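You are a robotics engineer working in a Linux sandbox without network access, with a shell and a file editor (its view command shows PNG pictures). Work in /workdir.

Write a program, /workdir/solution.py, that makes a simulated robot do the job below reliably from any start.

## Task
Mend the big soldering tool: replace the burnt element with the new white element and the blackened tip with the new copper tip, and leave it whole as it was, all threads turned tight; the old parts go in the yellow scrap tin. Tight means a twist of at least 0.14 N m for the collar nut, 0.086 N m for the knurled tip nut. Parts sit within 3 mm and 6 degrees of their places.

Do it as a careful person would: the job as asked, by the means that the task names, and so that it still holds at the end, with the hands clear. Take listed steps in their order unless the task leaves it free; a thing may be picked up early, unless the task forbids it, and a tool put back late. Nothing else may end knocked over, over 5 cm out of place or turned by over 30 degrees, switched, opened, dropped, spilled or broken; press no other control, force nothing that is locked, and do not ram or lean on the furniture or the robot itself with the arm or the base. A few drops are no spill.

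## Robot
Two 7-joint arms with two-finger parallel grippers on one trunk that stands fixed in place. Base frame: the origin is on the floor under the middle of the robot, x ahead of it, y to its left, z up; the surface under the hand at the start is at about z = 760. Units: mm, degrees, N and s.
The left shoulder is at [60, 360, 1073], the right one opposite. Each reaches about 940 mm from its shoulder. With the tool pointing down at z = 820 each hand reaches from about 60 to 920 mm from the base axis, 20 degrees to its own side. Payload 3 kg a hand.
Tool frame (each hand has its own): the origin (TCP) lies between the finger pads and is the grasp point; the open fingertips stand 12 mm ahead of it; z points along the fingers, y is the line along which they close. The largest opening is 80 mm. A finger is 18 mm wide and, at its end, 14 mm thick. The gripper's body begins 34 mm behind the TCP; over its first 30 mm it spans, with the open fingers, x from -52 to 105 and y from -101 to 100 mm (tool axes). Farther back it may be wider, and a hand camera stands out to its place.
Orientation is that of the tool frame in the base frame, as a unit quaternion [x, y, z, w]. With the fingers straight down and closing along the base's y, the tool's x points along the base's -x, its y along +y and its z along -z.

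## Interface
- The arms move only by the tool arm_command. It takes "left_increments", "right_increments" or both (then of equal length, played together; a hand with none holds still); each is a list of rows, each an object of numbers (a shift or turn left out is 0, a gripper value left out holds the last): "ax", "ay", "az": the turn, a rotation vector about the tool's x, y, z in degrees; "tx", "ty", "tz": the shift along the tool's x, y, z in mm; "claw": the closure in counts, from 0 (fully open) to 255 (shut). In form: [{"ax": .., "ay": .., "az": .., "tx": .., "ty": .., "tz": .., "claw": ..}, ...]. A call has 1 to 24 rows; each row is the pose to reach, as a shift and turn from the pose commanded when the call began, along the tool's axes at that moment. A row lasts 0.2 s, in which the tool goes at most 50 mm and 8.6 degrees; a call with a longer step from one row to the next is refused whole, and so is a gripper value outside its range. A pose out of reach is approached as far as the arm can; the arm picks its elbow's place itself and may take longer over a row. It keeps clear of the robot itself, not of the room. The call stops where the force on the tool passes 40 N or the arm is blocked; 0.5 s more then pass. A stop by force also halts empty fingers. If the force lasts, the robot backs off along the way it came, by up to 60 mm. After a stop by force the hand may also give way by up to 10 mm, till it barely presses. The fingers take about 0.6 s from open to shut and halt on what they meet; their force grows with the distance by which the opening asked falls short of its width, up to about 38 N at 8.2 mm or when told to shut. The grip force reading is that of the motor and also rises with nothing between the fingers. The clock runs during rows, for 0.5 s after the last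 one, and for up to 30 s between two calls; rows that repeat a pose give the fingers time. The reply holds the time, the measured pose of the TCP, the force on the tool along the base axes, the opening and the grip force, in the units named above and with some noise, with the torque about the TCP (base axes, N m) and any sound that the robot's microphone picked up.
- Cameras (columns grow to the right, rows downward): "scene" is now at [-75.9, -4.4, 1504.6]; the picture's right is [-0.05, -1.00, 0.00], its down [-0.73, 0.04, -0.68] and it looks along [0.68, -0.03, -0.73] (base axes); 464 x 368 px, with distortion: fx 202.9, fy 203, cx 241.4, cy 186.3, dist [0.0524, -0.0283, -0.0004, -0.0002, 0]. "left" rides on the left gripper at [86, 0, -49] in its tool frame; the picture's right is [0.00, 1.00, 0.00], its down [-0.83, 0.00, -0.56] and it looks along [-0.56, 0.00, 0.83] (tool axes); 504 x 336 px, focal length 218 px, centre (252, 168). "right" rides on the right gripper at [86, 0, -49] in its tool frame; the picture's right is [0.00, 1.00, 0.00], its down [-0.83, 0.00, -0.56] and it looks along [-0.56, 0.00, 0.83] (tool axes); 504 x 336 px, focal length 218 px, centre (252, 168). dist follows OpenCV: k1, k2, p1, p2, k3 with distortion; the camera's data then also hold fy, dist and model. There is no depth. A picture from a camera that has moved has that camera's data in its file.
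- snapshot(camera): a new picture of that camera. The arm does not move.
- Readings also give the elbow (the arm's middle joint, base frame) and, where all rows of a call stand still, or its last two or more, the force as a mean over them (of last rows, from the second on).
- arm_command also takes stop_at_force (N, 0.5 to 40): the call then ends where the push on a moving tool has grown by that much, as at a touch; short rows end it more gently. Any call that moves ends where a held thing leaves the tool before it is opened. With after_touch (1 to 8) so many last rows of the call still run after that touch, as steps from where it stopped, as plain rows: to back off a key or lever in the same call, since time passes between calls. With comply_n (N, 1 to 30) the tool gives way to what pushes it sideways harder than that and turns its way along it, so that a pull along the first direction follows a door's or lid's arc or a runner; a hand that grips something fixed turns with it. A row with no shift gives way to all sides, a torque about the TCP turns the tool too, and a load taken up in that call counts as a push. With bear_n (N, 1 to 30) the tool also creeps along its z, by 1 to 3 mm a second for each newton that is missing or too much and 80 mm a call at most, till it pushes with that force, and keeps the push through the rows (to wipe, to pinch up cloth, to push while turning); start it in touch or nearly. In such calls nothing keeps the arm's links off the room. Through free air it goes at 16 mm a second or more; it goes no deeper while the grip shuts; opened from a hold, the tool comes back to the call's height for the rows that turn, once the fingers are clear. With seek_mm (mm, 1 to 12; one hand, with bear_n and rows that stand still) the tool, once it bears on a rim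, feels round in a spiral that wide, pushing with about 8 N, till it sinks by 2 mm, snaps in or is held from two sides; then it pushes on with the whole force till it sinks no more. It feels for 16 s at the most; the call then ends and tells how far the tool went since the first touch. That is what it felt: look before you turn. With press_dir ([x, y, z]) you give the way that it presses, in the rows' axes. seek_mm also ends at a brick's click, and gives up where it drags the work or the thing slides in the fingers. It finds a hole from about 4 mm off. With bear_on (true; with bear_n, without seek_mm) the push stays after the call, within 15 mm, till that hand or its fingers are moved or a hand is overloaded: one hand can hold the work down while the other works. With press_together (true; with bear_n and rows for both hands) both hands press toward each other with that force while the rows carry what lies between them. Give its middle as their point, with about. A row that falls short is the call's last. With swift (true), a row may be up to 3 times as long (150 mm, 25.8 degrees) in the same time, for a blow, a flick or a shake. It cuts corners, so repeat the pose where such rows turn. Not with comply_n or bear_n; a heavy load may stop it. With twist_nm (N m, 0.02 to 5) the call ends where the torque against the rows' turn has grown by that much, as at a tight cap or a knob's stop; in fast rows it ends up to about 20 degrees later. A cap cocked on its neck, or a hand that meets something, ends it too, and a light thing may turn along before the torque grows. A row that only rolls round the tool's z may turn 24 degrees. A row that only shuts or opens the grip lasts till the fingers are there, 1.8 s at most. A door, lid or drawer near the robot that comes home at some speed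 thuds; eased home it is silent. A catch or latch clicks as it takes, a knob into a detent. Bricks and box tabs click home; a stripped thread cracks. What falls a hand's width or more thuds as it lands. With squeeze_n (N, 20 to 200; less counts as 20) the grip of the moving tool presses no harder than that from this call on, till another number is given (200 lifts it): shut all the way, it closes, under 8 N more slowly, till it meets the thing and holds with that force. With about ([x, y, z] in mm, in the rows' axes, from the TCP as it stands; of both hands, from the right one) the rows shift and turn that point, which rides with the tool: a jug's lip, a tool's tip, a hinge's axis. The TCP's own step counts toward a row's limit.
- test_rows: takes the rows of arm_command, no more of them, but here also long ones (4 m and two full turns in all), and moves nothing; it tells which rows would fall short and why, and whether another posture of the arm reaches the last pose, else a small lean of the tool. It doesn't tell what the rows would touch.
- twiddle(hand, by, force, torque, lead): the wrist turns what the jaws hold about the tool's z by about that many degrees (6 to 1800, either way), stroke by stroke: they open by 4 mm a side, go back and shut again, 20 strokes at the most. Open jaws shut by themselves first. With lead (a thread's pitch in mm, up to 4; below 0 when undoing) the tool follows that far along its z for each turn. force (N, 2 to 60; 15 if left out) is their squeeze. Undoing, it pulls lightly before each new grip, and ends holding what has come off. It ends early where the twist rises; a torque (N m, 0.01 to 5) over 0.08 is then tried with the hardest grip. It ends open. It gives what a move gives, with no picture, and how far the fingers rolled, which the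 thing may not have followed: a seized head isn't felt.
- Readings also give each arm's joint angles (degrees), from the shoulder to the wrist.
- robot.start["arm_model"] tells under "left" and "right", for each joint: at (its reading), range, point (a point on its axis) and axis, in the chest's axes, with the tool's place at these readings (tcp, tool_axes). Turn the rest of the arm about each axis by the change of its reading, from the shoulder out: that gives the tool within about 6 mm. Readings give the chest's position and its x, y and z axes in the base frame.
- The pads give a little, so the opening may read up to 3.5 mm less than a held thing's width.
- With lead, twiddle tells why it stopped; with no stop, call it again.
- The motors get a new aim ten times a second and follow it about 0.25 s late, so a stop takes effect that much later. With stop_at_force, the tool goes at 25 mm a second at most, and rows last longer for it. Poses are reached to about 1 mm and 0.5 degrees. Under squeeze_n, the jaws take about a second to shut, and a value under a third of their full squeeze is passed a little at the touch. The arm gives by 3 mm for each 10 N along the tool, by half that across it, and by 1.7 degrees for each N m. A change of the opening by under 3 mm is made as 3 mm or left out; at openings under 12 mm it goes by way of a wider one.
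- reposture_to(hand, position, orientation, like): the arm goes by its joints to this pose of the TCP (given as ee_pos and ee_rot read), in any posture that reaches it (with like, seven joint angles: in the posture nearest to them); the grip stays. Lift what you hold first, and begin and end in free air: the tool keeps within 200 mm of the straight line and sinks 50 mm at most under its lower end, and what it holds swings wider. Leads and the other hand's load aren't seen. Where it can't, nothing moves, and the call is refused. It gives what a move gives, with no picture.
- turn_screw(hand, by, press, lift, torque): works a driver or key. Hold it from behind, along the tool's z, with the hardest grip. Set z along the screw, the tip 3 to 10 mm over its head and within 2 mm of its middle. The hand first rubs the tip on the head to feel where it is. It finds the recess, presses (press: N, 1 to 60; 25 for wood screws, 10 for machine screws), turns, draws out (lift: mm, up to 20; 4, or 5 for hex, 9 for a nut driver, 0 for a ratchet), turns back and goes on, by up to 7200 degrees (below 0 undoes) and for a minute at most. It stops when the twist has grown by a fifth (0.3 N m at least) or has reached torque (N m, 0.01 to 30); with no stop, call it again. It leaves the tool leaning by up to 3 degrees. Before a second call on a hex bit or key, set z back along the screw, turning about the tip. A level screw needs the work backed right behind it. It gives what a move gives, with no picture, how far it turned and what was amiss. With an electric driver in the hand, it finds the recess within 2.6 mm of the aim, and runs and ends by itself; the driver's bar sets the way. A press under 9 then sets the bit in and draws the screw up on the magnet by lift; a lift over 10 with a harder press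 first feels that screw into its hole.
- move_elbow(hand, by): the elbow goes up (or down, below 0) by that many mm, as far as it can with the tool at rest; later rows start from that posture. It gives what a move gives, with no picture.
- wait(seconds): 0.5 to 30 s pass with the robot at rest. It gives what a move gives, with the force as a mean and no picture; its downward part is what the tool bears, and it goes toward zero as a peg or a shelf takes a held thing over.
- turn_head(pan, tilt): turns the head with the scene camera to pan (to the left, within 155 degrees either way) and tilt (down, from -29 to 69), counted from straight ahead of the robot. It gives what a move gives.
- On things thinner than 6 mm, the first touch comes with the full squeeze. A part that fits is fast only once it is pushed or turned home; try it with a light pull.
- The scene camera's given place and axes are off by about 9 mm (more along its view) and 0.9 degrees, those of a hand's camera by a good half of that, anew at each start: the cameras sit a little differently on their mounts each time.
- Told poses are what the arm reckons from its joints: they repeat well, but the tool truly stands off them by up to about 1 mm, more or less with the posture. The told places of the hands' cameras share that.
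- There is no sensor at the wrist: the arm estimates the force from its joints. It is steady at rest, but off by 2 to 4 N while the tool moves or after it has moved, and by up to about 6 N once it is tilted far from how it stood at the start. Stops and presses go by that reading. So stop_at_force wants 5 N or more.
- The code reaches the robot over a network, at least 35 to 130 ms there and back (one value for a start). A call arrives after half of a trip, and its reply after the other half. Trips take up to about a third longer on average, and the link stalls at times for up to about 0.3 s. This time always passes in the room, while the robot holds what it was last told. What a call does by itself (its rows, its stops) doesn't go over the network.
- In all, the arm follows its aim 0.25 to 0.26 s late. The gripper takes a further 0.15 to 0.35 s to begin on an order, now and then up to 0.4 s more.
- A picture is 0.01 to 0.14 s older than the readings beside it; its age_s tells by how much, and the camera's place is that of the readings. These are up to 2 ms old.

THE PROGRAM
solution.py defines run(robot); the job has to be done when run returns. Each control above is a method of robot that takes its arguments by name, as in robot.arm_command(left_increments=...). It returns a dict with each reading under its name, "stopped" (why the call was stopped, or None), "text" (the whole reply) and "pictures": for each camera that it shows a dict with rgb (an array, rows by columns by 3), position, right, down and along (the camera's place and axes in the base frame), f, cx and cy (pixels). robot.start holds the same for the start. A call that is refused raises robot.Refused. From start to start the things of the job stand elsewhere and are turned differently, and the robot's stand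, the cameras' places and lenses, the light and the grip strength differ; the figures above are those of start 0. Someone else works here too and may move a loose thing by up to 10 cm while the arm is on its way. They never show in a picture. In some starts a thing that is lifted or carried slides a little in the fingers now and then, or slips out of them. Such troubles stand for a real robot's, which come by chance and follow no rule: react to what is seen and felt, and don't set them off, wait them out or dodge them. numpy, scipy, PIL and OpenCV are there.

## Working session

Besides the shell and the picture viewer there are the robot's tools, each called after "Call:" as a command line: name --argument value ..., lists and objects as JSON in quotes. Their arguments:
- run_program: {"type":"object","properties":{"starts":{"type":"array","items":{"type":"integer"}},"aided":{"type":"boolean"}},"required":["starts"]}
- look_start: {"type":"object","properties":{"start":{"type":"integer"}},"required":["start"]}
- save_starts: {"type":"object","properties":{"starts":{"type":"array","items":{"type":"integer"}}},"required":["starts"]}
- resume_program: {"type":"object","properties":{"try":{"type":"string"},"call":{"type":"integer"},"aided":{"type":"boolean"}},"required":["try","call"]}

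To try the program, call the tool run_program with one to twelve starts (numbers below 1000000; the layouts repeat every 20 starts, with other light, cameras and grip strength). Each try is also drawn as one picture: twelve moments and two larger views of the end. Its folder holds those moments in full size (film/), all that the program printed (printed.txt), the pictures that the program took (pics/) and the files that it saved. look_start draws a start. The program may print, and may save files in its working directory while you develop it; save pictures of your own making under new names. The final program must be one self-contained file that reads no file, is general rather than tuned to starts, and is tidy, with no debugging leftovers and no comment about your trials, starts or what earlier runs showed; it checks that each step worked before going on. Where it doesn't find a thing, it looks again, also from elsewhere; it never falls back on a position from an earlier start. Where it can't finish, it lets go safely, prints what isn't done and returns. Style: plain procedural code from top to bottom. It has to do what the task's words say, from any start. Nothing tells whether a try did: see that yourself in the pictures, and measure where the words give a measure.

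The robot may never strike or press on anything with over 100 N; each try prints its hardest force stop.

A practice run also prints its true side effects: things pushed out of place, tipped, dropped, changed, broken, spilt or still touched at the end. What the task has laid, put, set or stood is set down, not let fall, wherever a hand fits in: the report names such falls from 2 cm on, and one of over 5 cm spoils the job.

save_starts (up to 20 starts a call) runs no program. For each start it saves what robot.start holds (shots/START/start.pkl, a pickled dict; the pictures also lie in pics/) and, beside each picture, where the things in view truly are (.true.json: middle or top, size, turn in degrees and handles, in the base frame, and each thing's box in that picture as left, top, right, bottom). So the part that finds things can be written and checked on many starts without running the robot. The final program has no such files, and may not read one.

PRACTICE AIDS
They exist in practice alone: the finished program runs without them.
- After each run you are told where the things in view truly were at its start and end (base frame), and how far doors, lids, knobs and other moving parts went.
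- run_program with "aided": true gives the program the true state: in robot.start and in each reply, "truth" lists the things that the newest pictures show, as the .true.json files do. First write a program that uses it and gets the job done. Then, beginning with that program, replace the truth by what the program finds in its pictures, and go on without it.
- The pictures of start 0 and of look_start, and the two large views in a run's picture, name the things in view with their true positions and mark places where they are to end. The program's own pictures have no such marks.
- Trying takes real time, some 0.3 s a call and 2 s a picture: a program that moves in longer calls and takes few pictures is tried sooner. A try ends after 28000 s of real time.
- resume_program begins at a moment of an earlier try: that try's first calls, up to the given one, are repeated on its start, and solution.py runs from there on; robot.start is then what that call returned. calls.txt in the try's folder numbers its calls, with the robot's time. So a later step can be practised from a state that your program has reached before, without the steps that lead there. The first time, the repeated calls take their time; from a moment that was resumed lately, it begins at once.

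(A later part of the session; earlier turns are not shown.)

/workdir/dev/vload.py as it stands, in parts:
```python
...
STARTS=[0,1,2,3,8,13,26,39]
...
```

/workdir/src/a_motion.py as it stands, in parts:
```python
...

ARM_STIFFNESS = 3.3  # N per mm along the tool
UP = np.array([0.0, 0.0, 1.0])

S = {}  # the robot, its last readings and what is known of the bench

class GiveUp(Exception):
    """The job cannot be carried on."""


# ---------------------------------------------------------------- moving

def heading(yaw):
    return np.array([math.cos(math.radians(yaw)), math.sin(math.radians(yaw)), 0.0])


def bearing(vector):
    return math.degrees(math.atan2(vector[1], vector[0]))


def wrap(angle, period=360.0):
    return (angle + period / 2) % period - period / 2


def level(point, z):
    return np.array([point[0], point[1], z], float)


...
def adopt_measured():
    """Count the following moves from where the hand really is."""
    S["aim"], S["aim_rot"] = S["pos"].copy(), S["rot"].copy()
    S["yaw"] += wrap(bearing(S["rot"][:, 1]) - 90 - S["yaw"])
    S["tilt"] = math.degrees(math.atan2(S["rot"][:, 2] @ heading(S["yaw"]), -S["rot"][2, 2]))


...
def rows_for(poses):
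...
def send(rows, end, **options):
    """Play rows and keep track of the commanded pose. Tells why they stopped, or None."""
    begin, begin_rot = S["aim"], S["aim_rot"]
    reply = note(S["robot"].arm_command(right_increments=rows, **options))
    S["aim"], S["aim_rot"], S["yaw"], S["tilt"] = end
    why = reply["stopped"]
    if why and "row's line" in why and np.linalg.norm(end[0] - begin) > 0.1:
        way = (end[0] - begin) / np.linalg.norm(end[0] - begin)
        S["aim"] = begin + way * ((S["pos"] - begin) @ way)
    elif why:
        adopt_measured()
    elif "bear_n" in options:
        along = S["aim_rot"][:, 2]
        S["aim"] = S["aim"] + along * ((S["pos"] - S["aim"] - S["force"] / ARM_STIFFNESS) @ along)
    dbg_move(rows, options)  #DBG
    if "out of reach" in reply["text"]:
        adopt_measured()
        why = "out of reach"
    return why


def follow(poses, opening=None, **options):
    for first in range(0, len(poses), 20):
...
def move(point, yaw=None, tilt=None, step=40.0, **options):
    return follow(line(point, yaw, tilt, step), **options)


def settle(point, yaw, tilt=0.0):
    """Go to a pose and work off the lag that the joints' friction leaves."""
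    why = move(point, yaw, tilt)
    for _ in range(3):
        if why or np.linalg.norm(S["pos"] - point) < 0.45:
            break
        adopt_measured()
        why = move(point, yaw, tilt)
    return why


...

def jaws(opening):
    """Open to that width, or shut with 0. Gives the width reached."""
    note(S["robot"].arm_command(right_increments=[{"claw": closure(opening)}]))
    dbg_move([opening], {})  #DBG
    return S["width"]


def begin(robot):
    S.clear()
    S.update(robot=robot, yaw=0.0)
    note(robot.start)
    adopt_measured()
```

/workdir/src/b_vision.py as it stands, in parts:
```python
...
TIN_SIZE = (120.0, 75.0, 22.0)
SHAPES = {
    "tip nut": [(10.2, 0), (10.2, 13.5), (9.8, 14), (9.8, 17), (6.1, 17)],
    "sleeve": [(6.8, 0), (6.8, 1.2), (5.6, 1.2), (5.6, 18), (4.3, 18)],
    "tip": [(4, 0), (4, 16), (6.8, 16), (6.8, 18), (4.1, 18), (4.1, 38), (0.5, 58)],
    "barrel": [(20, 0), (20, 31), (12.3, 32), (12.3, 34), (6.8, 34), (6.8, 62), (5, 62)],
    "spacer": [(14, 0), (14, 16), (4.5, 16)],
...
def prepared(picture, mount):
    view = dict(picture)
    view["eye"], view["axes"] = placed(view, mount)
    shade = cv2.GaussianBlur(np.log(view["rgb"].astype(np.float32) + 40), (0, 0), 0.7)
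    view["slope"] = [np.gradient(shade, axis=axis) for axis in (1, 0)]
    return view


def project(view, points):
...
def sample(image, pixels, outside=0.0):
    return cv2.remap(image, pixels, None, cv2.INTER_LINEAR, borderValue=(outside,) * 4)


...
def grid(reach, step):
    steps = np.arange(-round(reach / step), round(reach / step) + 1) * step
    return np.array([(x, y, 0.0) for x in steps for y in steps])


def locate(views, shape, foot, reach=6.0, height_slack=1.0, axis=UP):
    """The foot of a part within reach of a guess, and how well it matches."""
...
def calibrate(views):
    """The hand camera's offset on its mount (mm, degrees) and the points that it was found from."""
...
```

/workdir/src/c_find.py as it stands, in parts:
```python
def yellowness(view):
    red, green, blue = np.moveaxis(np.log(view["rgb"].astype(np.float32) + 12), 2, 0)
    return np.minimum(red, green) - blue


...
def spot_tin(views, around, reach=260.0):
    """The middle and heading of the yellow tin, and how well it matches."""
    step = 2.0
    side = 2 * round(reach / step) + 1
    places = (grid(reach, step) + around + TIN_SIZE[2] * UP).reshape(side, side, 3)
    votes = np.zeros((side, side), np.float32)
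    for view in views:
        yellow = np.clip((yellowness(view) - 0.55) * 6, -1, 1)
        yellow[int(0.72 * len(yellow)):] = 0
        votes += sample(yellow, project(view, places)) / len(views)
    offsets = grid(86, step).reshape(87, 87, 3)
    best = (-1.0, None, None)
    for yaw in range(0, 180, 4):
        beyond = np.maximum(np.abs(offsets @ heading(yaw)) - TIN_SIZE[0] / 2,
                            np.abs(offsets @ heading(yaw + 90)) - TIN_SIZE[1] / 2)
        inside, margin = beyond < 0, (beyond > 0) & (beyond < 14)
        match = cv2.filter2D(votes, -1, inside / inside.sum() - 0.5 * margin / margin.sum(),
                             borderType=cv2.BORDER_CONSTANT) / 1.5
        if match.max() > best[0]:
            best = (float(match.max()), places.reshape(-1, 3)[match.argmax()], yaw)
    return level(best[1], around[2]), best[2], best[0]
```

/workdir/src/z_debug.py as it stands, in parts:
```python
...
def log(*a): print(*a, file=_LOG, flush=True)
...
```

```bash
cd /workdir && sed -n '1,30p' runs/021_start10/log.txt | cut -c1-220; echo ...; grep -n "swing\|enter\|leave" runs/021_start10/log.txt | tail -22 | cut -c1-200; python3 - <<'E'
import json
for s in range(20):
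    t={x['name']:x for x in json.load(open(f'/workdir/shots/{s}/pics/000_scene.true.json'))['things']}
    import numpy as np
    c=np.array(t['collar nut']['centre'][:2]);u=np.radians(t['collar nut']['yaw']+90);B=np.array([[np.cos(u),np.sin(u)],[-np.sin(u),np.cos(u)]])
    f=lambda n:(B@(np.array(t[n]['centre'][:2])-c)).round().astype(int).tolist() if n in t else None
    print(s,c,round(np.degrees(u)),'tin',f('yellow scrap tin'),(t['yellow scrap tin']['yaw']-round(np.degrees(u)))%180,'el',f('white element'),'tip',f('copper tip'),'leaf',f('soldering tool leaflet'),'disp',f('white water dispenser'))
E
```

```text
2 job<run p 529.7,-35.3,1100.7 y-10 t0 e -0.3,-0.3,0.7 er -0.2,-0.1,-0.2 F -2.1,0.6,2 M -0.13,-0.2,0.22 w 80.0 g 0.0
      T steel_barrel:530,-35,876-938/-135/0 vented_heat_shield:530,-35,878-910/-135/0 copper_tip:651,42,761-819/45/0 tip_sleeve:530,-35,940-958/-135/0 white_element:622,14,760-826/45/0 collar_nut:530,-35,851-883/-135/0 k
3 job<run p 530.3,-34.7,1040.6 y-10 t0 e 0.3,0.3,0.6 er -0.3,0.1,-0.2 F -0.8,2.1,1.1 M -0.33,-0.07,0.18 w 32.4 g 0.1
4 snap right survey
5 job<run p 530.4,-35.3,1019.2 y136 t0 e 0.4,-0.3,0.6 er 0,0,0.2 F 0.4,1.4,1.6 M -0.22,0.02,0.25 w 32.4 g 0.1
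6 job<run p 529.8,-34.9,1009.7 y195 t0 e -0.2,0.1,-0.3 er -0.1,-0,0.4 F -2.5,0.9,2.8 M -0.17,-0.32,0.11 w 32.4 g 0.0
7 snap right 
8 job<run p 530.2,-35.1,1010.1 y105 t0 e 0.2,-0.1,0.1 er 0.1,0.1,-0.3 F -0.7,1,0 M -0.25,-0.07,0.21 w 32.4 g 0.0
9 snap right 
10 job<run p 530.2,-35.4,1010.3 y15 t0 e 0.2,-0.4,0.3 er 0,-0.1,-0.2 F -0.5,-1,1.3 M -0.02,-0.11,0.18 w 32.4 g 0.0
11 snap right 
12 job<run p 530.3,-34.9,965.6 y15 t0 e 0.3,0.1,0.6 er 0,-0.1,0.2 F -2.4,1.3,1.3 M -0.33,-0.15,0.18 w 32.4 g 0.0
13 job<run p 529.8,-35.2,948.1 y15 t0 e -0.2,-0.2,-0.4 er 0,-0.1,0 F -0.8,0.9,1.4 M -0.27,-0.07,0.29 w 32.4 g 0.0 stop_at_force=8
14 jaws<job<run p 529.8,-35.3,948.2 y15 t0 e -0.2,-0.3,-0.3 er -0.1,-0.1,0 F -0.7,0.6,1.8 M -0.29,-0.07,0.29 w 19.6 g 33.7
      T steel_barrel:530,-35,876-938/-134/0 vented_heat_shield:530,-35,878-910/-134/0 tip_sleeve:530,-35,940-958/-134/0 knurled_tip_nut:530,-35,928-945/-134/0 blackened_tip:530,-35,922-980/-134/0
15 roll<job<run p 531.6,-34.5,948.2 y195 t0 e 1.6,0.5,7.7 er 0.4,-0.5,-0.1 F -2.8,-2.8,25.5 M -0.41,0.02,0.08 w 19.6 g 34.0 bear_n=25
     | heard: pop
      T steel_barrel:531,-35,876-938/-127/0 vented_heat_shield:531,-35,878-910/-128/0 tip_sleeve:531,-35,940-958/-127/0 knurled_tip_nut:531,-35,928-945/47/0 blackened_tip:531,-35,922-980/-127/0
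16 jaws<job<run p 532.4,-34.4,947.9 y195 t0 e 2.4,0.6,7.4 er 0.3,-0.4,-0.1 F -0.9,1,-0.1 M -0.29,-0.1,0.13 w 32.4 g 0.1
      T vented_heat_shield:531,-35,878-910/-127/0 knurled_tip_nut:531,-35,928-945/48/0
17 job<run p 530.3,-35.5,945.8 y195 t0 e 0.3,-0.5,-4.2 er 0.3,0,-0.1 F -0.4,1.9,-0.4 M -0.34,0.05,0.12 w 32.4 g 0.1
18 roll<job<run p 530.1,-35.7,946.3 y15 t0 e 0.1,-0.7,-3.7 er -0.2,0.1,-0.4 F -2.2,1.6,0.9 M -0.24,-0.26,0.13 w 32.4 g 0.1
      T tip_sleeve:531,-35,940-958/-130/0 blackened_tip:531,-35,922-980/-130/0
19 settle<job<run p 530.1,-35.4,945.9 y15 t0 e 0.1,-0.4,-3.1 er -0.3,0.2,0 F -2.8,1.3,3.1 M -0.22,-0.29,0.13 w 32.4 g 0.1
20 settle<job<run p 529.9,-34.6,947.7 y15 t0 e -0.1,0.4,-1.3 er 0.3,0.2,0 F -1.9,1.3,-0.2 M -0.26,-0.21,0.06 w 32.4 g 0.1
21 settle<job<run p 530.2,-35.5,948.9 y15 t0 e 0.2,-0.5,-0.1 er -0.2,-0.4,-0.4 F -1.1,1.2,0.5 M -0.27,-0.12,0 w 32.4 g 0.1
22 settle<job<run p 529.8,-34.6,949.6 y15 t0 e -0.2,0.4,0.6 er -0.2,0.1,0 F -1.7,1.2,0.7 M -0.31,-0.14,-0.03 w 32.4 g 0.1
23 jaws<job<run p 529.6,-34.5,949.7 y15 t0 e -0.4,0.5,0.7 er 0.2,0.1,0 F -0.7,1.2,1.5 M -0.23,-0.06,0 w 19.4 g 34.5
      T steel_barrel:531,-34,876-938/-127/1 vented_heat_shield:530,-35,878-910/-127/1 tip_sleeve:531,-34,940-958/-126/1 knurled_tip_nut:531,-34,928-946/48/1 blackened_tip:531,-34,922-980/-128/1
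24 roll<job<run p 531.2,-34.4,949.4 y195 t0 e 1.2,0.6,3.2 er 0.1,-0.1,0.3 F 1,-0.6,10.4 M -0.31,-0.15,0 w 19.4 g 34.4 bear_n=10
...
583:372 swing<job<run p 534.3,-37.5,881.3 y160 t45 e 1.5,-1.5,0 er 0,-0.1,-0.1 F -1.6,-0.6,0.6 M -0.12,-0.32,0.01 w 54.4 g 0.1
585:374 swing<job<run p 530.1,-38.9,880.7 y93 t45 e -0,-0.9,-0.2 er 0,-0,-0.2 F -3.4,2,-0.6 M -0.48,-0.05,0.08 w 38.4 g 33.5 twist_nm=0.45
588:376 swing<job<run p 534.2,-37.4,880.8 y160 t45 e 1.4,-1.4,-0.1 er 0.2,-0,-0 F -2,0.4,-0.3 M -0.22,-0.22,-0.02 w 54.4 g 0.1
590:378 swing<job<run p 530.6,-39.8,880.4 y93 t45 e 0.5,-1.8,-0.1 er 0,-0.1,-0.1 F -3.8,0.2,1.3 M -0.23,-0.3,0.1 w 39.0 g 33.9 twist_nm=0.45
594:380 swing<job<run p 533.9,-36.8,880.8 y160 t45 e 1.1,-0.8,0.3 er -0,-0.2,-0.1 F -1.5,-0.9,-0.9 M -0.08,-0.3,0.04 w 54.0 g 0.0
596:382 swing<job<run p 530.5,-39.4,880.2 y93 t45 e 0.4,-1.4,0.1 er -0,0,0.1 F -3.2,1.2,-0.4 M -0.17,-0.15,0.15 w 39.0 g 33.7 twist_nm=0.45
599:384 swing<job<run p 534.1,-36.9,879.7 y160 t45 e 1.3,-0.9,-0.4 er 0.1,-0.1,-0.1 F -1,0.1,-0.6 M -0.28,-0.3,0.2 w 54.0 g 0.0
601:386 swing<job<run p 530.6,-39.6,879.4 y93 t45 e 0.5,-1.6,-0.4 er 0.2,-0.2,-0.2 F -3.7,1.4,-1.5 M -0.43,-0.04,0.02 w 38.4 g 34.7 twist_nm=0.45
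604:388 swing<job<run p 533.5,-36.7,879.3 y160 t45 e 0.7,-0.7,-0.5 er -0.1,0,0.2 F -2.3,-1.1,-0.9 M -0.09,-0.2,0.04 w 54.4 g 0.1
606:390 swing<job<run p 530.3,-39.4,879.2 y93 t45 e 0.2,-1.4,-0.2 er -0.1,-0,-0.1 F -2.8,1.2,-1.4 M -0.13,-0.14,-0.03 w 38.4 g 33.4 twist_nm=0.45
609:392 swing<job<run p 533.5,-37.3,878.8 y160 t45 e 0.7,-1.3,-0.6 er 0.1,-0,0.1 F -2.2,0.2,-0.2 M -0.22,-0.24,0.12 w 54.4 g 0.1
611:394 swing<job<run p 530.4,-39.4,878.5 y93 t45 e 0.3,-1.4,-0.5 er 0,-0,-0.2 F -2.5,1.4,-1.1 M -0.33,-0.08,0.21 w 39.2 g 33.5 twist_nm=0.45
615:396 swing<job<run p 534.3,-37.1,878.4 y160 t45 e 1.5,-1.1,-0.6 er -0,0.1,0.1 F -1.2,1.1,-0.2 M -0.36,-0.08,0.34 w 54.0 g 0.0
617:398 swing<job<run p 530.4,-39.7,878.1 y93 t45 e 0.3,-1.7,-0.5 er 0.4,-0,0.1 F -2,1.1,-2.8 M -0.14,0,0.12 w 39.0 g 34.1 twist_nm=0.45
621:400 swing<job<run p 534.2,-36.5,878.4 y160 t45 e 1.4,-0.5,-0.2 er 0.1,0.1,0 F -2.7,0.1,0.5 M -0.23,-0.4,0.03 w 54.0 g 0.0
623:402 swing<job<run p 530.6,-39.6,877.8 y93 t45 e 0.5,-1.6,-0.5 er 0.3,0.1,-0.3 F -3.2,0.3,0.2 M -0.41,-0.09,0.21 w 38.4 g 33.4 twist_nm=0.45
626:404 swing<job<run p 534.7,-37.4,877.9 y160 t45 e 1.9,-1.4,-0.4 er 0.1,-0.3,0.2 F -3.2,1.2,0 M -0.31,-0.38,0.08 w 53.6 g 0.1
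628:406 swing<job<run p 531,-37.7,877.6 y108 t45 e 0,0,0 er 0,0,0 F -1.5,4.9,-0.1 M -0.27,-0.23,0.06 w 38.4 g 34.4 twist_nm=0.45
632:407 jaws<leave<job p 531.3,-38.9,877.4 y108 t45 e 0.3,-1.2,-0.2 er -0.1,-0.1,0.5 F -1.4,2.8,-1.1 M -0.27,-0.12,0.12 w 58.4 g 0.0
634:408 leave<job<run p 546.9,-85.8,927.6 y108 t45 e 0.7,-1,0.5 er -0.2,0.2,0.3 F -1.7,3.4,-1.7 M -0.33,-0.1,0.04 w 58.4 g 0.0
635:409 leave<job<run p 547.8,-85.6,1010.1 y108 t45 e 1.6,-0.8,0.1 er -0.1,0.3,0.4 F -1.6,1.7,-3 M -0.2,-0.01,0.16 w 58.4 g 0.1
636:410 leave<job<run p 530.4,-35.5,1029.5 y108 t0 e 0.4,-0.5,-0.5 er -0.1,0.2,0.2 F -1.2,-0.3,0.1 M -0.06,-0.17,0.11 w 58.4 g 0.0Traceback (most recent call last):
  File "<stdin>", line 7, in <module>
KeyError: 'yellow scrap tin'
```

```bash
cd /workdir && python3 - <<'E'
import re,glob,json,numpy as np
for f in sorted(glob.glob('runs/02[12]*/log.txt')):
    L=[l for l in open(f) if re.match(r'\d+ \S+ p ',l)]
    o=[]
    for i,l in enumerate(L[:-2]):
        if 'bear_n' in l and 'roll' in l and 'jaws' in L[i+1]:
            g=lambda l,k:float(re.search(' '+k+r' [-\d.]+,[-\d.]+,([-\d.]+)',l)[1])
            o.append('%d:%.1f'%(g(l,'F'),g(L[i+2],'e')))
    if o: print(f[5:16],*o[:24])
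for s in range(20):
    t={}
    for c in ('scene','left','right'): t.update({x['name']:x for x in json.load(open(f'/workdir/shots/{s}/pics/000_{c}.true.json'))['things']})
    c=np.array(t['collar nut']['centre'][:2]);u=np.radians(t['collar nut']['yaw']+90);B=np.array([[np.cos(u),np.sin(u)],[-np.sin(u),np.cos(u)]])
    f=lambda n:(B@(np.array(t[n].get('centre',t[n].get('top'))[:2])-c)).round().astype(int).tolist() if n in t else None
    print(s,c,round(np.degrees(u)),'tin',f('scrap'),(t['scrap']['yaw']-round(np.degrees(u)))%180 if 'scrap' in t else None,'el',f('white element'),'tip',f('copper tip'),'leaf',f('soldering tool leaflet'),'disp',f('white water dispenser'))
E
```

```text
021_start0/ 25:-4.3 10:-1.1 11:-1.4 9:-1.9 9:-1.5 10:-0.9 11:-1.6 11:-1.5 10:-2.4 7:-1.1 7:-2.1 7:-2.1 6:-2.3 7:-2.2 7:-1.9 6:-2.0 9:-1.6 7:-2.5 8:-2.4 15:-3.7 17:-2.9
021_start1/ 26:-4.0 10:-1.3 9:-1.9 8:-1.9 11:-1.2 10:-1.4 11:-0.9 9:-1.6 7:-2.3
021_start10 25:-4.2 10:-1.7 11:-1.7 11:-0.9 10:-1.4 13:-0.6 11:-1.1 10:-1.2 8:-2.1 7:-1.0 9:-1.0 7:-1.1 8:-1.1 7:-1.9 7:-2.2 7:-1.3 8:-1.2 6:-1.6 7:-0.9 16:-3.2 16:-2.8
021_start11 25:-4.4 11:-2.2 10:-2.7 8:-1.9 9:-2.8 10:-2.6 10:-2.6 8:-2.3 8:-2.6 5:-0.4 7:-2.1 9:-2.0 8:-2.0 9:-2.0 7:-2.3 8:-2.1 9:-1.6 6:-2.6 6:-2.3 15:-3.9 14:-3.9
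021_start3/ 27:-4.0 7:-3.2 10:-2.3 9:-2.7 10:-2.4 9:-2.7 10:-2.4 10:-2.8 10:-2.6
021_start4/ 24:-3.7 9:-2.1 9:-2.3 11:-2.5 8:-2.5 11:-1.9 10:-2.2 11:-2.1 12:-0.9 6:-1.8 9:-1.7 6:-2.4 6:-2.4 7:-2.0 8:-1.6 6:-2.0 7:-1.7 7:-1.9 6:-2.0 17:-3.1 13:-3.3
021_start5/ 27:-4.5 13:-1.2 10:-2.1 11:-1.5 9:-2.8 11:-1.8 12:-1.3 11:-2.5 10:-2.0 7:-1.9 8:-1.6 8:-2.0 8:-2.3 6:-1.8 6:-1.9 8:-2.5 7:-2.4 9:-1.6 6:-2.1 14:-3.6 16:-3.4
021_start7/ 21:-3.2 10:-1.3 12:-1.2 9:-1.0 9:-2.5 11:-1.5 10:-1.6 10:-1.5 10:-1.4
022_start1/ 10:-1.3 15:-2.3 18:-2.2 25:-2.8 27:-3.6 11:-1.5 15:-2.1 19:-3.0 25:-4.0 29:-4.1 10:-0.9 11:-0.9 9:-0.9 12:-0.8 9:-1.6 9:-1.9
022_start2/ 9:-1.1 15:-2.5 19:-3.6 24:-3.4 28:-4.0 9:-1.7 15:-2.5 18:-3.7 24:-3.6 28:-4.7 8:-1.7 8:-2.4 9:-1.5 11:-1.4 9:-1.4 8:-1.6
0 [ 566. -141.] -45 tin [-85, 40] 103.0 el [30, 100] tip [30, 139] leaf [204, -28] disp None
1 [495. -71.] -45 tin [-64, 137] 38.0 el [30, 100] tip [30, 140] leaf [204, -27] disp None
2 [450. -50.] 0 tin [-41, 193] 84.0 el [30, 100] tip [30, 140] leaf [204, -27] disp [318, 330]
3 [ 636. -141.] -45 tin [-68, 160] 90.0 el [30, 100] tip [31, 140] leaf [204, -28] disp None
4 [ 601. -106.] -45 tin [-58, 141] 16.0 el [30, 100] tip [30, 140] leaf [204, -27] disp None
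5 [530. -35.] -45 tin [-81, 71] 51.0 el [30, 100] tip [31, 140] leaf [204, -28] disp None
6 [495. -71.] -45 tin [-73, 112] 31.0 el [30, 100] tip [30, 140] leaf [195, -30] disp None
7 [ 566. -142.] -45 tin [-69, 161] 90.0 el [30, 100] tip [30, 140] leaf [204, -27] disp None
8 [ 450. -150.] 0 tin [-29, 210] 89.0 el [30, 100] tip [30, 140] leaf [204, -27] disp [318, 330]
9 [495. -71.] -45 tin [-68, 160] 90.0 el [30, 100] tip [30, 140] leaf [204, -27] disp None
10 [530. -35.] -45 tin [-66, 115] 41.0 el [30, 100] tip [31, 140] leaf [204, -28] disp None
11 [ 530. -177.] -45 tin [-69, 129] 12.0 el [30, 100] tip [30, 141] leaf [204, -27] disp None
12 [450. -50.] 0 tin [-55, 115] 102.0 el [30, 100] tip [30, 140] leaf [204, -27] disp [318, 330]
13 [566. -71.] -45 tin [-69, 161] 90.0 el [30, 100] tip [30, 140] leaf [204, -27] disp None
14 [566. -71.] -45 tin [-69, 161] 90.0 el [30, 100] tip [30, 140] leaf [204, -27] disp None
15 [566. -71.] -45 tin [-69, 161] 90.0 el [30, 100] tip [30, 140] leaf [204, -27] disp None
16 [566. -71.] -45 tin [-68, 160] 90.0 el [30, 100] tip [30, 140] leaf [204, -27] disp None
17 [566. -71.] -45 tin [-68, 160] 90.0 el [30, 100] tip [30, 140] leaf [204, -27] disp None
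18 [566. -71.] -45 tin [-69, 161] 90.0 el [30, 100] tip [30, 140] leaf [204, -27] disp None
19 [566. -71.] -45 tin [-69, 161] 90.0 el [30, 100] tip [30, 140] leaf [204, -27] disp None
```

```bash
cd /workdir
python3 - <<'E'
import re
p='/workdir/src/a_motion.py'; s=open(p).read()
s=s.replace('ARM_STIFFNESS = 3.3  # N per mm along the tool\n','BEARING_GIVE = 0.47  # mm that the commanded pose leads the hand for each N that it bears with\n')
s=s.replace('S["force"] / ARM_STIFFNESS','S["force"] * BEARING_GIVE')
s=s.replace('''class GiveUp(Exception):
    """The job cannot be carried on."""
''','''class GiveUp(Exception):
    """The job cannot be carried on."""


class Dropped(Exception):
    """The part has left the fingers."""
''')
s=s.replace('''    if "out of reach" in reply["text"]:
        adopt_measured()
        why = "out of reach"
    return why
''','''    if "out of reach" in reply["text"]:
        adopt_measured()
        why = "out of reach"
    if S["holding"] and (S["width"] < 3 or "left the tool" in (why or "")):
        raise Dropped
    return why
''')
s=s.replace('''def jaws(opening):
    """Open to that width, or shut with 0. Gives the width reached."""
''','''def jaws(opening):
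    """Open to that width, or shut with 0. Gives the width reached."""
    if opening:
        S["holding"] = None
''')
s=s.replace('S.update(robot=robot, yaw=0.0)','S.update(robot=robot, yaw=0.0, holding=None, places={}, mount=np.zeros(6), table=TABLE_GUESS)')
s=s.replace('UP = np.array','TABLE_GUESS = 760.0\nRIGHT_SHOULDER = np.array([60.0, -360.0, 1073.0])\nUP = np.array')
s=s.replace('''def settle(point, yaw, tilt=0.0):
    """Go to a pose and work off the lag that the joints' friction leaves."""
    why = move(point, yaw, tilt)
    for _ in range(3):
        if why or np.linalg.norm(S["pos"] - point) < 0.45:
            break
        adopt_measured()
        why = move(point, yaw, tilt)
    return why
''','''def go(point, yaw=None, tilt=None, **options):
    """A move through free air, which nothing may stop."""
    why = move(point, yaw, tilt, **options)
    if why:
        raise GiveUp(f"a move was stopped: {why}")


def settle(point, yaw, tilt=0.0):
    """Go to a pose and work off the lag that the joints' friction leaves."""
    go(point, yaw, tilt)
    for _ in range(3):
        if np.linalg.norm(S["pos"] - point) < 0.45:
            break
        adopt_measured()
        go(point, yaw, tilt)
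''')
open(p,'w').write(s)
p='/workdir/src/c_find.py'; s=open(p).read()
s=s.replace('''    return np.minimum(red, green) - blue
''','''    yellow = np.minimum(red, green) - blue
    return yellow - np.median(yellow)
''').replace('(yellowness(view) - 0.55) * 6','(yellowness(view) - 0.33) * 8').replace('TIN_SIZE[2] * UP','0.75 * TIN_SIZE[2] * UP')
s+='''

def spot_copper(views, around):
    """The place on the bench where most pictures show an upright copper-red rod."""
    feet = (grid(300, 2.0) + around).reshape(301, 301, 3)
    votes = []
    for view in views:
        red, green, _ = np.moveaxis(np.log(view["rgb"].astype(np.float32) + 30), 2, 0)
        redness = cv2.GaussianBlur(red - green, (0, 0), 0.8)
        votes.append(np.min([sample(redness, project(view, feet + height * UP)) for height in (24, 32, 40)], 0))
    return feet.reshape(-1, 3)[np.mean(votes, 0).argmax()]


def table_height(points):
    heights = np.sort(points[np.abs(points[:, 2] - TABLE_GUESS) < 80, 2])
    near = np.abs(heights[:, None] - heights) < 3
    return float(np.median(heights[near[near.sum(1).argmax()]]))


def leaning_plane(points, table):
    """The leaflet: a point of it and its normal, which points up and towards the work."""
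    points = points[points[:, 2] > table + 15]
    corners = points[np.random.default_rng(0).integers(len(points), size=(3, 1500))]
    normals = np.cross(corners[1] - corners[0], corners[2] - corners[0])
    normals /= np.linalg.norm(normals, axis=1)[:, None] + 1e-9
    near = np.abs(normals @ points.T - (normals * corners[0]).sum(1)[:, None]) < 3
    leaning = (np.abs(normals[:, 2]) > 0.2) & (np.abs(normals[:, 2]) < 0.9)
    sheet = points[near[(near.sum(1) * leaning).argmax()]]
    normal = np.linalg.svd(sheet - sheet.mean(0), full_matrices=False)[2][2]
    return sheet.mean(0), normal * np.sign(normal[2]), len(sheet)
'''
open(p,'w').write(s)
E
cd dev && cat > t4.py <<'E'
from lib import *
for s in STARTS:
    d=calviews(s); V=d['views']; idx=(0,2,4,6,8,10,11,13,15); m,X=calibrate([V[i] for i in idx]); W=[prepared(v,m) for v in V]
    X=X[np.linalg.norm((X-d['T'])[:,:2],axis=1)<400]
    h=table_height(X); p,n,k=leaning_plane(X,h); u=bearing(-n)
    foot=((p-level(d['T'],h))@n)/(heading(u)@n)
    c=spot_copper([W[i] for i in idx],level(d['T'],h)); x=d['truth']
    tp,y,mt=spot_tin([W[i] for i in idx],level(d['T'],h))
    print(s,'table %.1f u %.1f foot %.1f n %d'%(h,u-d['u'],foot,k),'copper',(c-x['copper tip']['centre'])[:2],'tin',(tp-x['yellow scrap tin']['centre'])[:2],wrap(y-x['yellow scrap tin']['yaw'],180),'%.2f'%mt)
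    sh=[(r,max(h,18)) for r,h in SHAPES['element']][1:]; e=np.r_[x['white element']['centre'][:2],760]
    for ids in ([19],[19,16],[20,22],list(idx)):
        t=time.time();f,sc=locate([W[i] for i in ids],sh,level(c,760),60); print('     ',(f-e).round(),'%.2f %.1fs'%(sc,time.time()-t),end='')
    print()
E
python3 t4.py
```

```text
0 table 759.9 u -0.3 foot 106.4 n 202 copper [-2.  1.] tin [0. 2.] -2.0 0.63
      [27. 29.  0.] 0.26 0.3s      [-1. -0.  0.] 0.31 0.5s      [-1.  0.  2.] 0.32 0.5s      [-1.  0.  0.] 0.38 2.2s
1 table 761.2 u 0.1 foot 105.2 n 203 copper [-2.  0.] tin [0. 0.] -1.0 0.67
      [ 0. -1. -0.] 0.27 0.2s      [ 0. -0.  0.] 0.30 0.5s      [ 0. -0.  2.] 0.33 0.5s      [-0. -0.  1.] 0.39 2.2s
2 table 760.2 u 0.0 foot 106.6 n 137 copper [ 0. -4.] tin [-1. -3.] 0.0 0.68
      [-0. 40.  0.] 0.34 0.2s      [ 1.  1. -0.] 0.32 0.5s      [0. 1. 1.] 0.36 0.5s      [1. 1. 0.] 0.33 2.3s
3 table 760.3 u -0.0 foot 107.9 n 216 copper [1. 1.] tin [ 1. -1.] -1.0 0.65
      [ 2. -0. -0.] 0.32 0.2s      [2. 0. 1.] 0.28 0.4s      [2. 0. 2.] 0.35 0.5s      [2. 0. 0.] 0.34 2.2s
8 table 760.8 u 0.3 foot 107.7 n 95 copper [ 0. -2.] tin [ 1. -8.] -1.0 0.64
      [ 2.  1. -0.] 0.39 0.2s      [1. 1. 0.] 0.40 0.5s      [1. 1. 2.] 0.39 0.5s      [1. 1. 0.] 0.37 2.3s
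13 table 760.2 u 0.0 foot 106.5 n 206 copper [-2. -2.] tin [1. 0.] -1.0 0.65
      [ 1. -2. -0.] 0.36 0.3s      [ 0. -1. -0.] 0.34 0.5s      [-0. -1.  1.] 0.32 0.5s      [-0. -1.  0.] 0.40 2.2s
26 table 759.5 u -1.2 foot 99.0 n 225 copper [-2.  0.] tin [0. 1.] 2.0 0.66
      [ 1. -0. -0.] 0.36 0.3s      [ 0. -0. -0.] 0.33 0.5s      [0. 0. 1.] 0.33 0.5s      [0. 0. 0.] 0.37 2.3s
39 table 761.8 u -0.3 foot 106.4 n 122 copper [-2. -2.] tin [1. 1.] -1.0 0.65
      [28. 28. -0.] 0.36 0.3s      [ 1. -1.  0.] 0.34 0.5s      [ 0. -1.  2.] 0.37 0.5s      [ 0. -1.  1.] 0.38 2.3s
```

```bash
cd /workdir && cat src/a_motion.py src/z_debug.py > solution.py && cat >> solution.py <<'E'
def run(robot):
    begin(robot)
    for p,y,t in (([600,-100,1000],10,0),([700,50,1000],55,-30),([900,200,1000],55,-30)):
        r=robot.test_rows(right_increments=rows_for([(np.array(p,float),y,t),(np.array(p,float)-[0,0,150],y,t)]))
        print({k:v for k,v in r.items() if k not in('pictures',)})
E
```

```text
(no output)
```

Call:
run_program --starts '[3]'

```text
start 3: the program ran to its end; ended at 0 s after 3 calls; force stops 0; side effects: none; picture: runs/023_start3/film.png
truly, at the start (base frame, mm): steel barrel middle [636.0, -141.0, 907.0], turned -135.0 degrees; vented heat shield middle [636.0, -141.0, 894.0], turned -135.0 degrees; copper tip middle [757.0, -64.0, 790.0], turned 45.0 degrees; tip sleeve middle [636.0, -141.0, 949.0], turned -135.0 degrees; white element middle [728.0, -92.0, 793.0], turned 45.0 degrees; collar nut middle [636.0, -141.0, 867.0], turned -135.0 degrees; knurled tip nut middle [636.0, -141.0, 936.0], turned -135.0 degrees; blackened tip middle [636.0, -141.0, 951.0], turned -135.0 degrees; scrap top [701.0, 20.0, 764.0], turned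 -135.0 degrees; yellow scrap tin middle [701.0, 20.0, 771.0], turned -135.0 degrees; soldering tool leaflet middle [761.0, -305.0, 888.0], turned -135.0 degrees; dispenser cold tap lever middle [973.0, -89.0, 1021.0], turned to -0.0 degrees (shut 0.0, open 25.0)
truly, at the end (base frame, mm): steel barrel middle [636.0, -141.0, 907.0], turned -135.0 degrees; vented heat shield middle [636.0, -141.0, 894.0], turned -135.0 degrees; copper tip middle [757.0, -64.0, 790.0], turned 45.0 degrees; tip sleeve middle [636.0, -141.0, 949.0], turned -135.0 degrees; white element middle [728.0, -92.0, 793.0], turned 45.0 degrees; collar nut middle [636.0, -141.0, 867.0], turned -135.0 degrees; knurled tip nut middle [636.0, -141.0, 936.0], turned -135.0 degrees; blackened tip middle [636.0, -141.0, 951.0], turned -135.0 degrees; scrap top [701.0, 20.0, 764.0], turned -135.0 degrees; yellow scrap tin middle [701.0, 20.0, 771.0], turned -135.0 degrees; soldering tool leaflet middle [761.0, -305.0, 888.0], turned -135.0 degrees; dispenser cold tap lever middle [973.0, -89.0, 1021.0], turned to -0.0 degrees (shut 0.0, open 25.0)
truly, parts that move: dispenser cold tap lever turns from 0 (shut) to 25 (open) degrees: -0 at the start, -0 to -0 on the way, -0 at the end
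{'stopped': None, 'text': 'every row is in reach', 'every row is in reach': ''}
{'stopped': None, 'text': 'right hand would fall short: row 1, 2 (row 1: the arm would meet the other arm; short by 137.0 mm and 17.0 degrees; no clear posture reaches the last pose from here)', 'right hand would fall short': 'row 1, 2 (row 1: the arm would meet the other arm; short by 137.0 mm and 17.0 degrees; no clear posture reaches the last pose from here)'}
{'stopped': None, 'text': 'right hand would fall short: row 1, 2 (row 1: the arm is stretched; short by 331.0 mm and 29.0 degrees; no clear posture reaches the last pose from here)', 'right hand would fall short': 'row 1, 2 (row 1: the arm is stretched; short by 331.0 mm and 29.0 degrees; no clear posture reaches the last pose from here)'}
```

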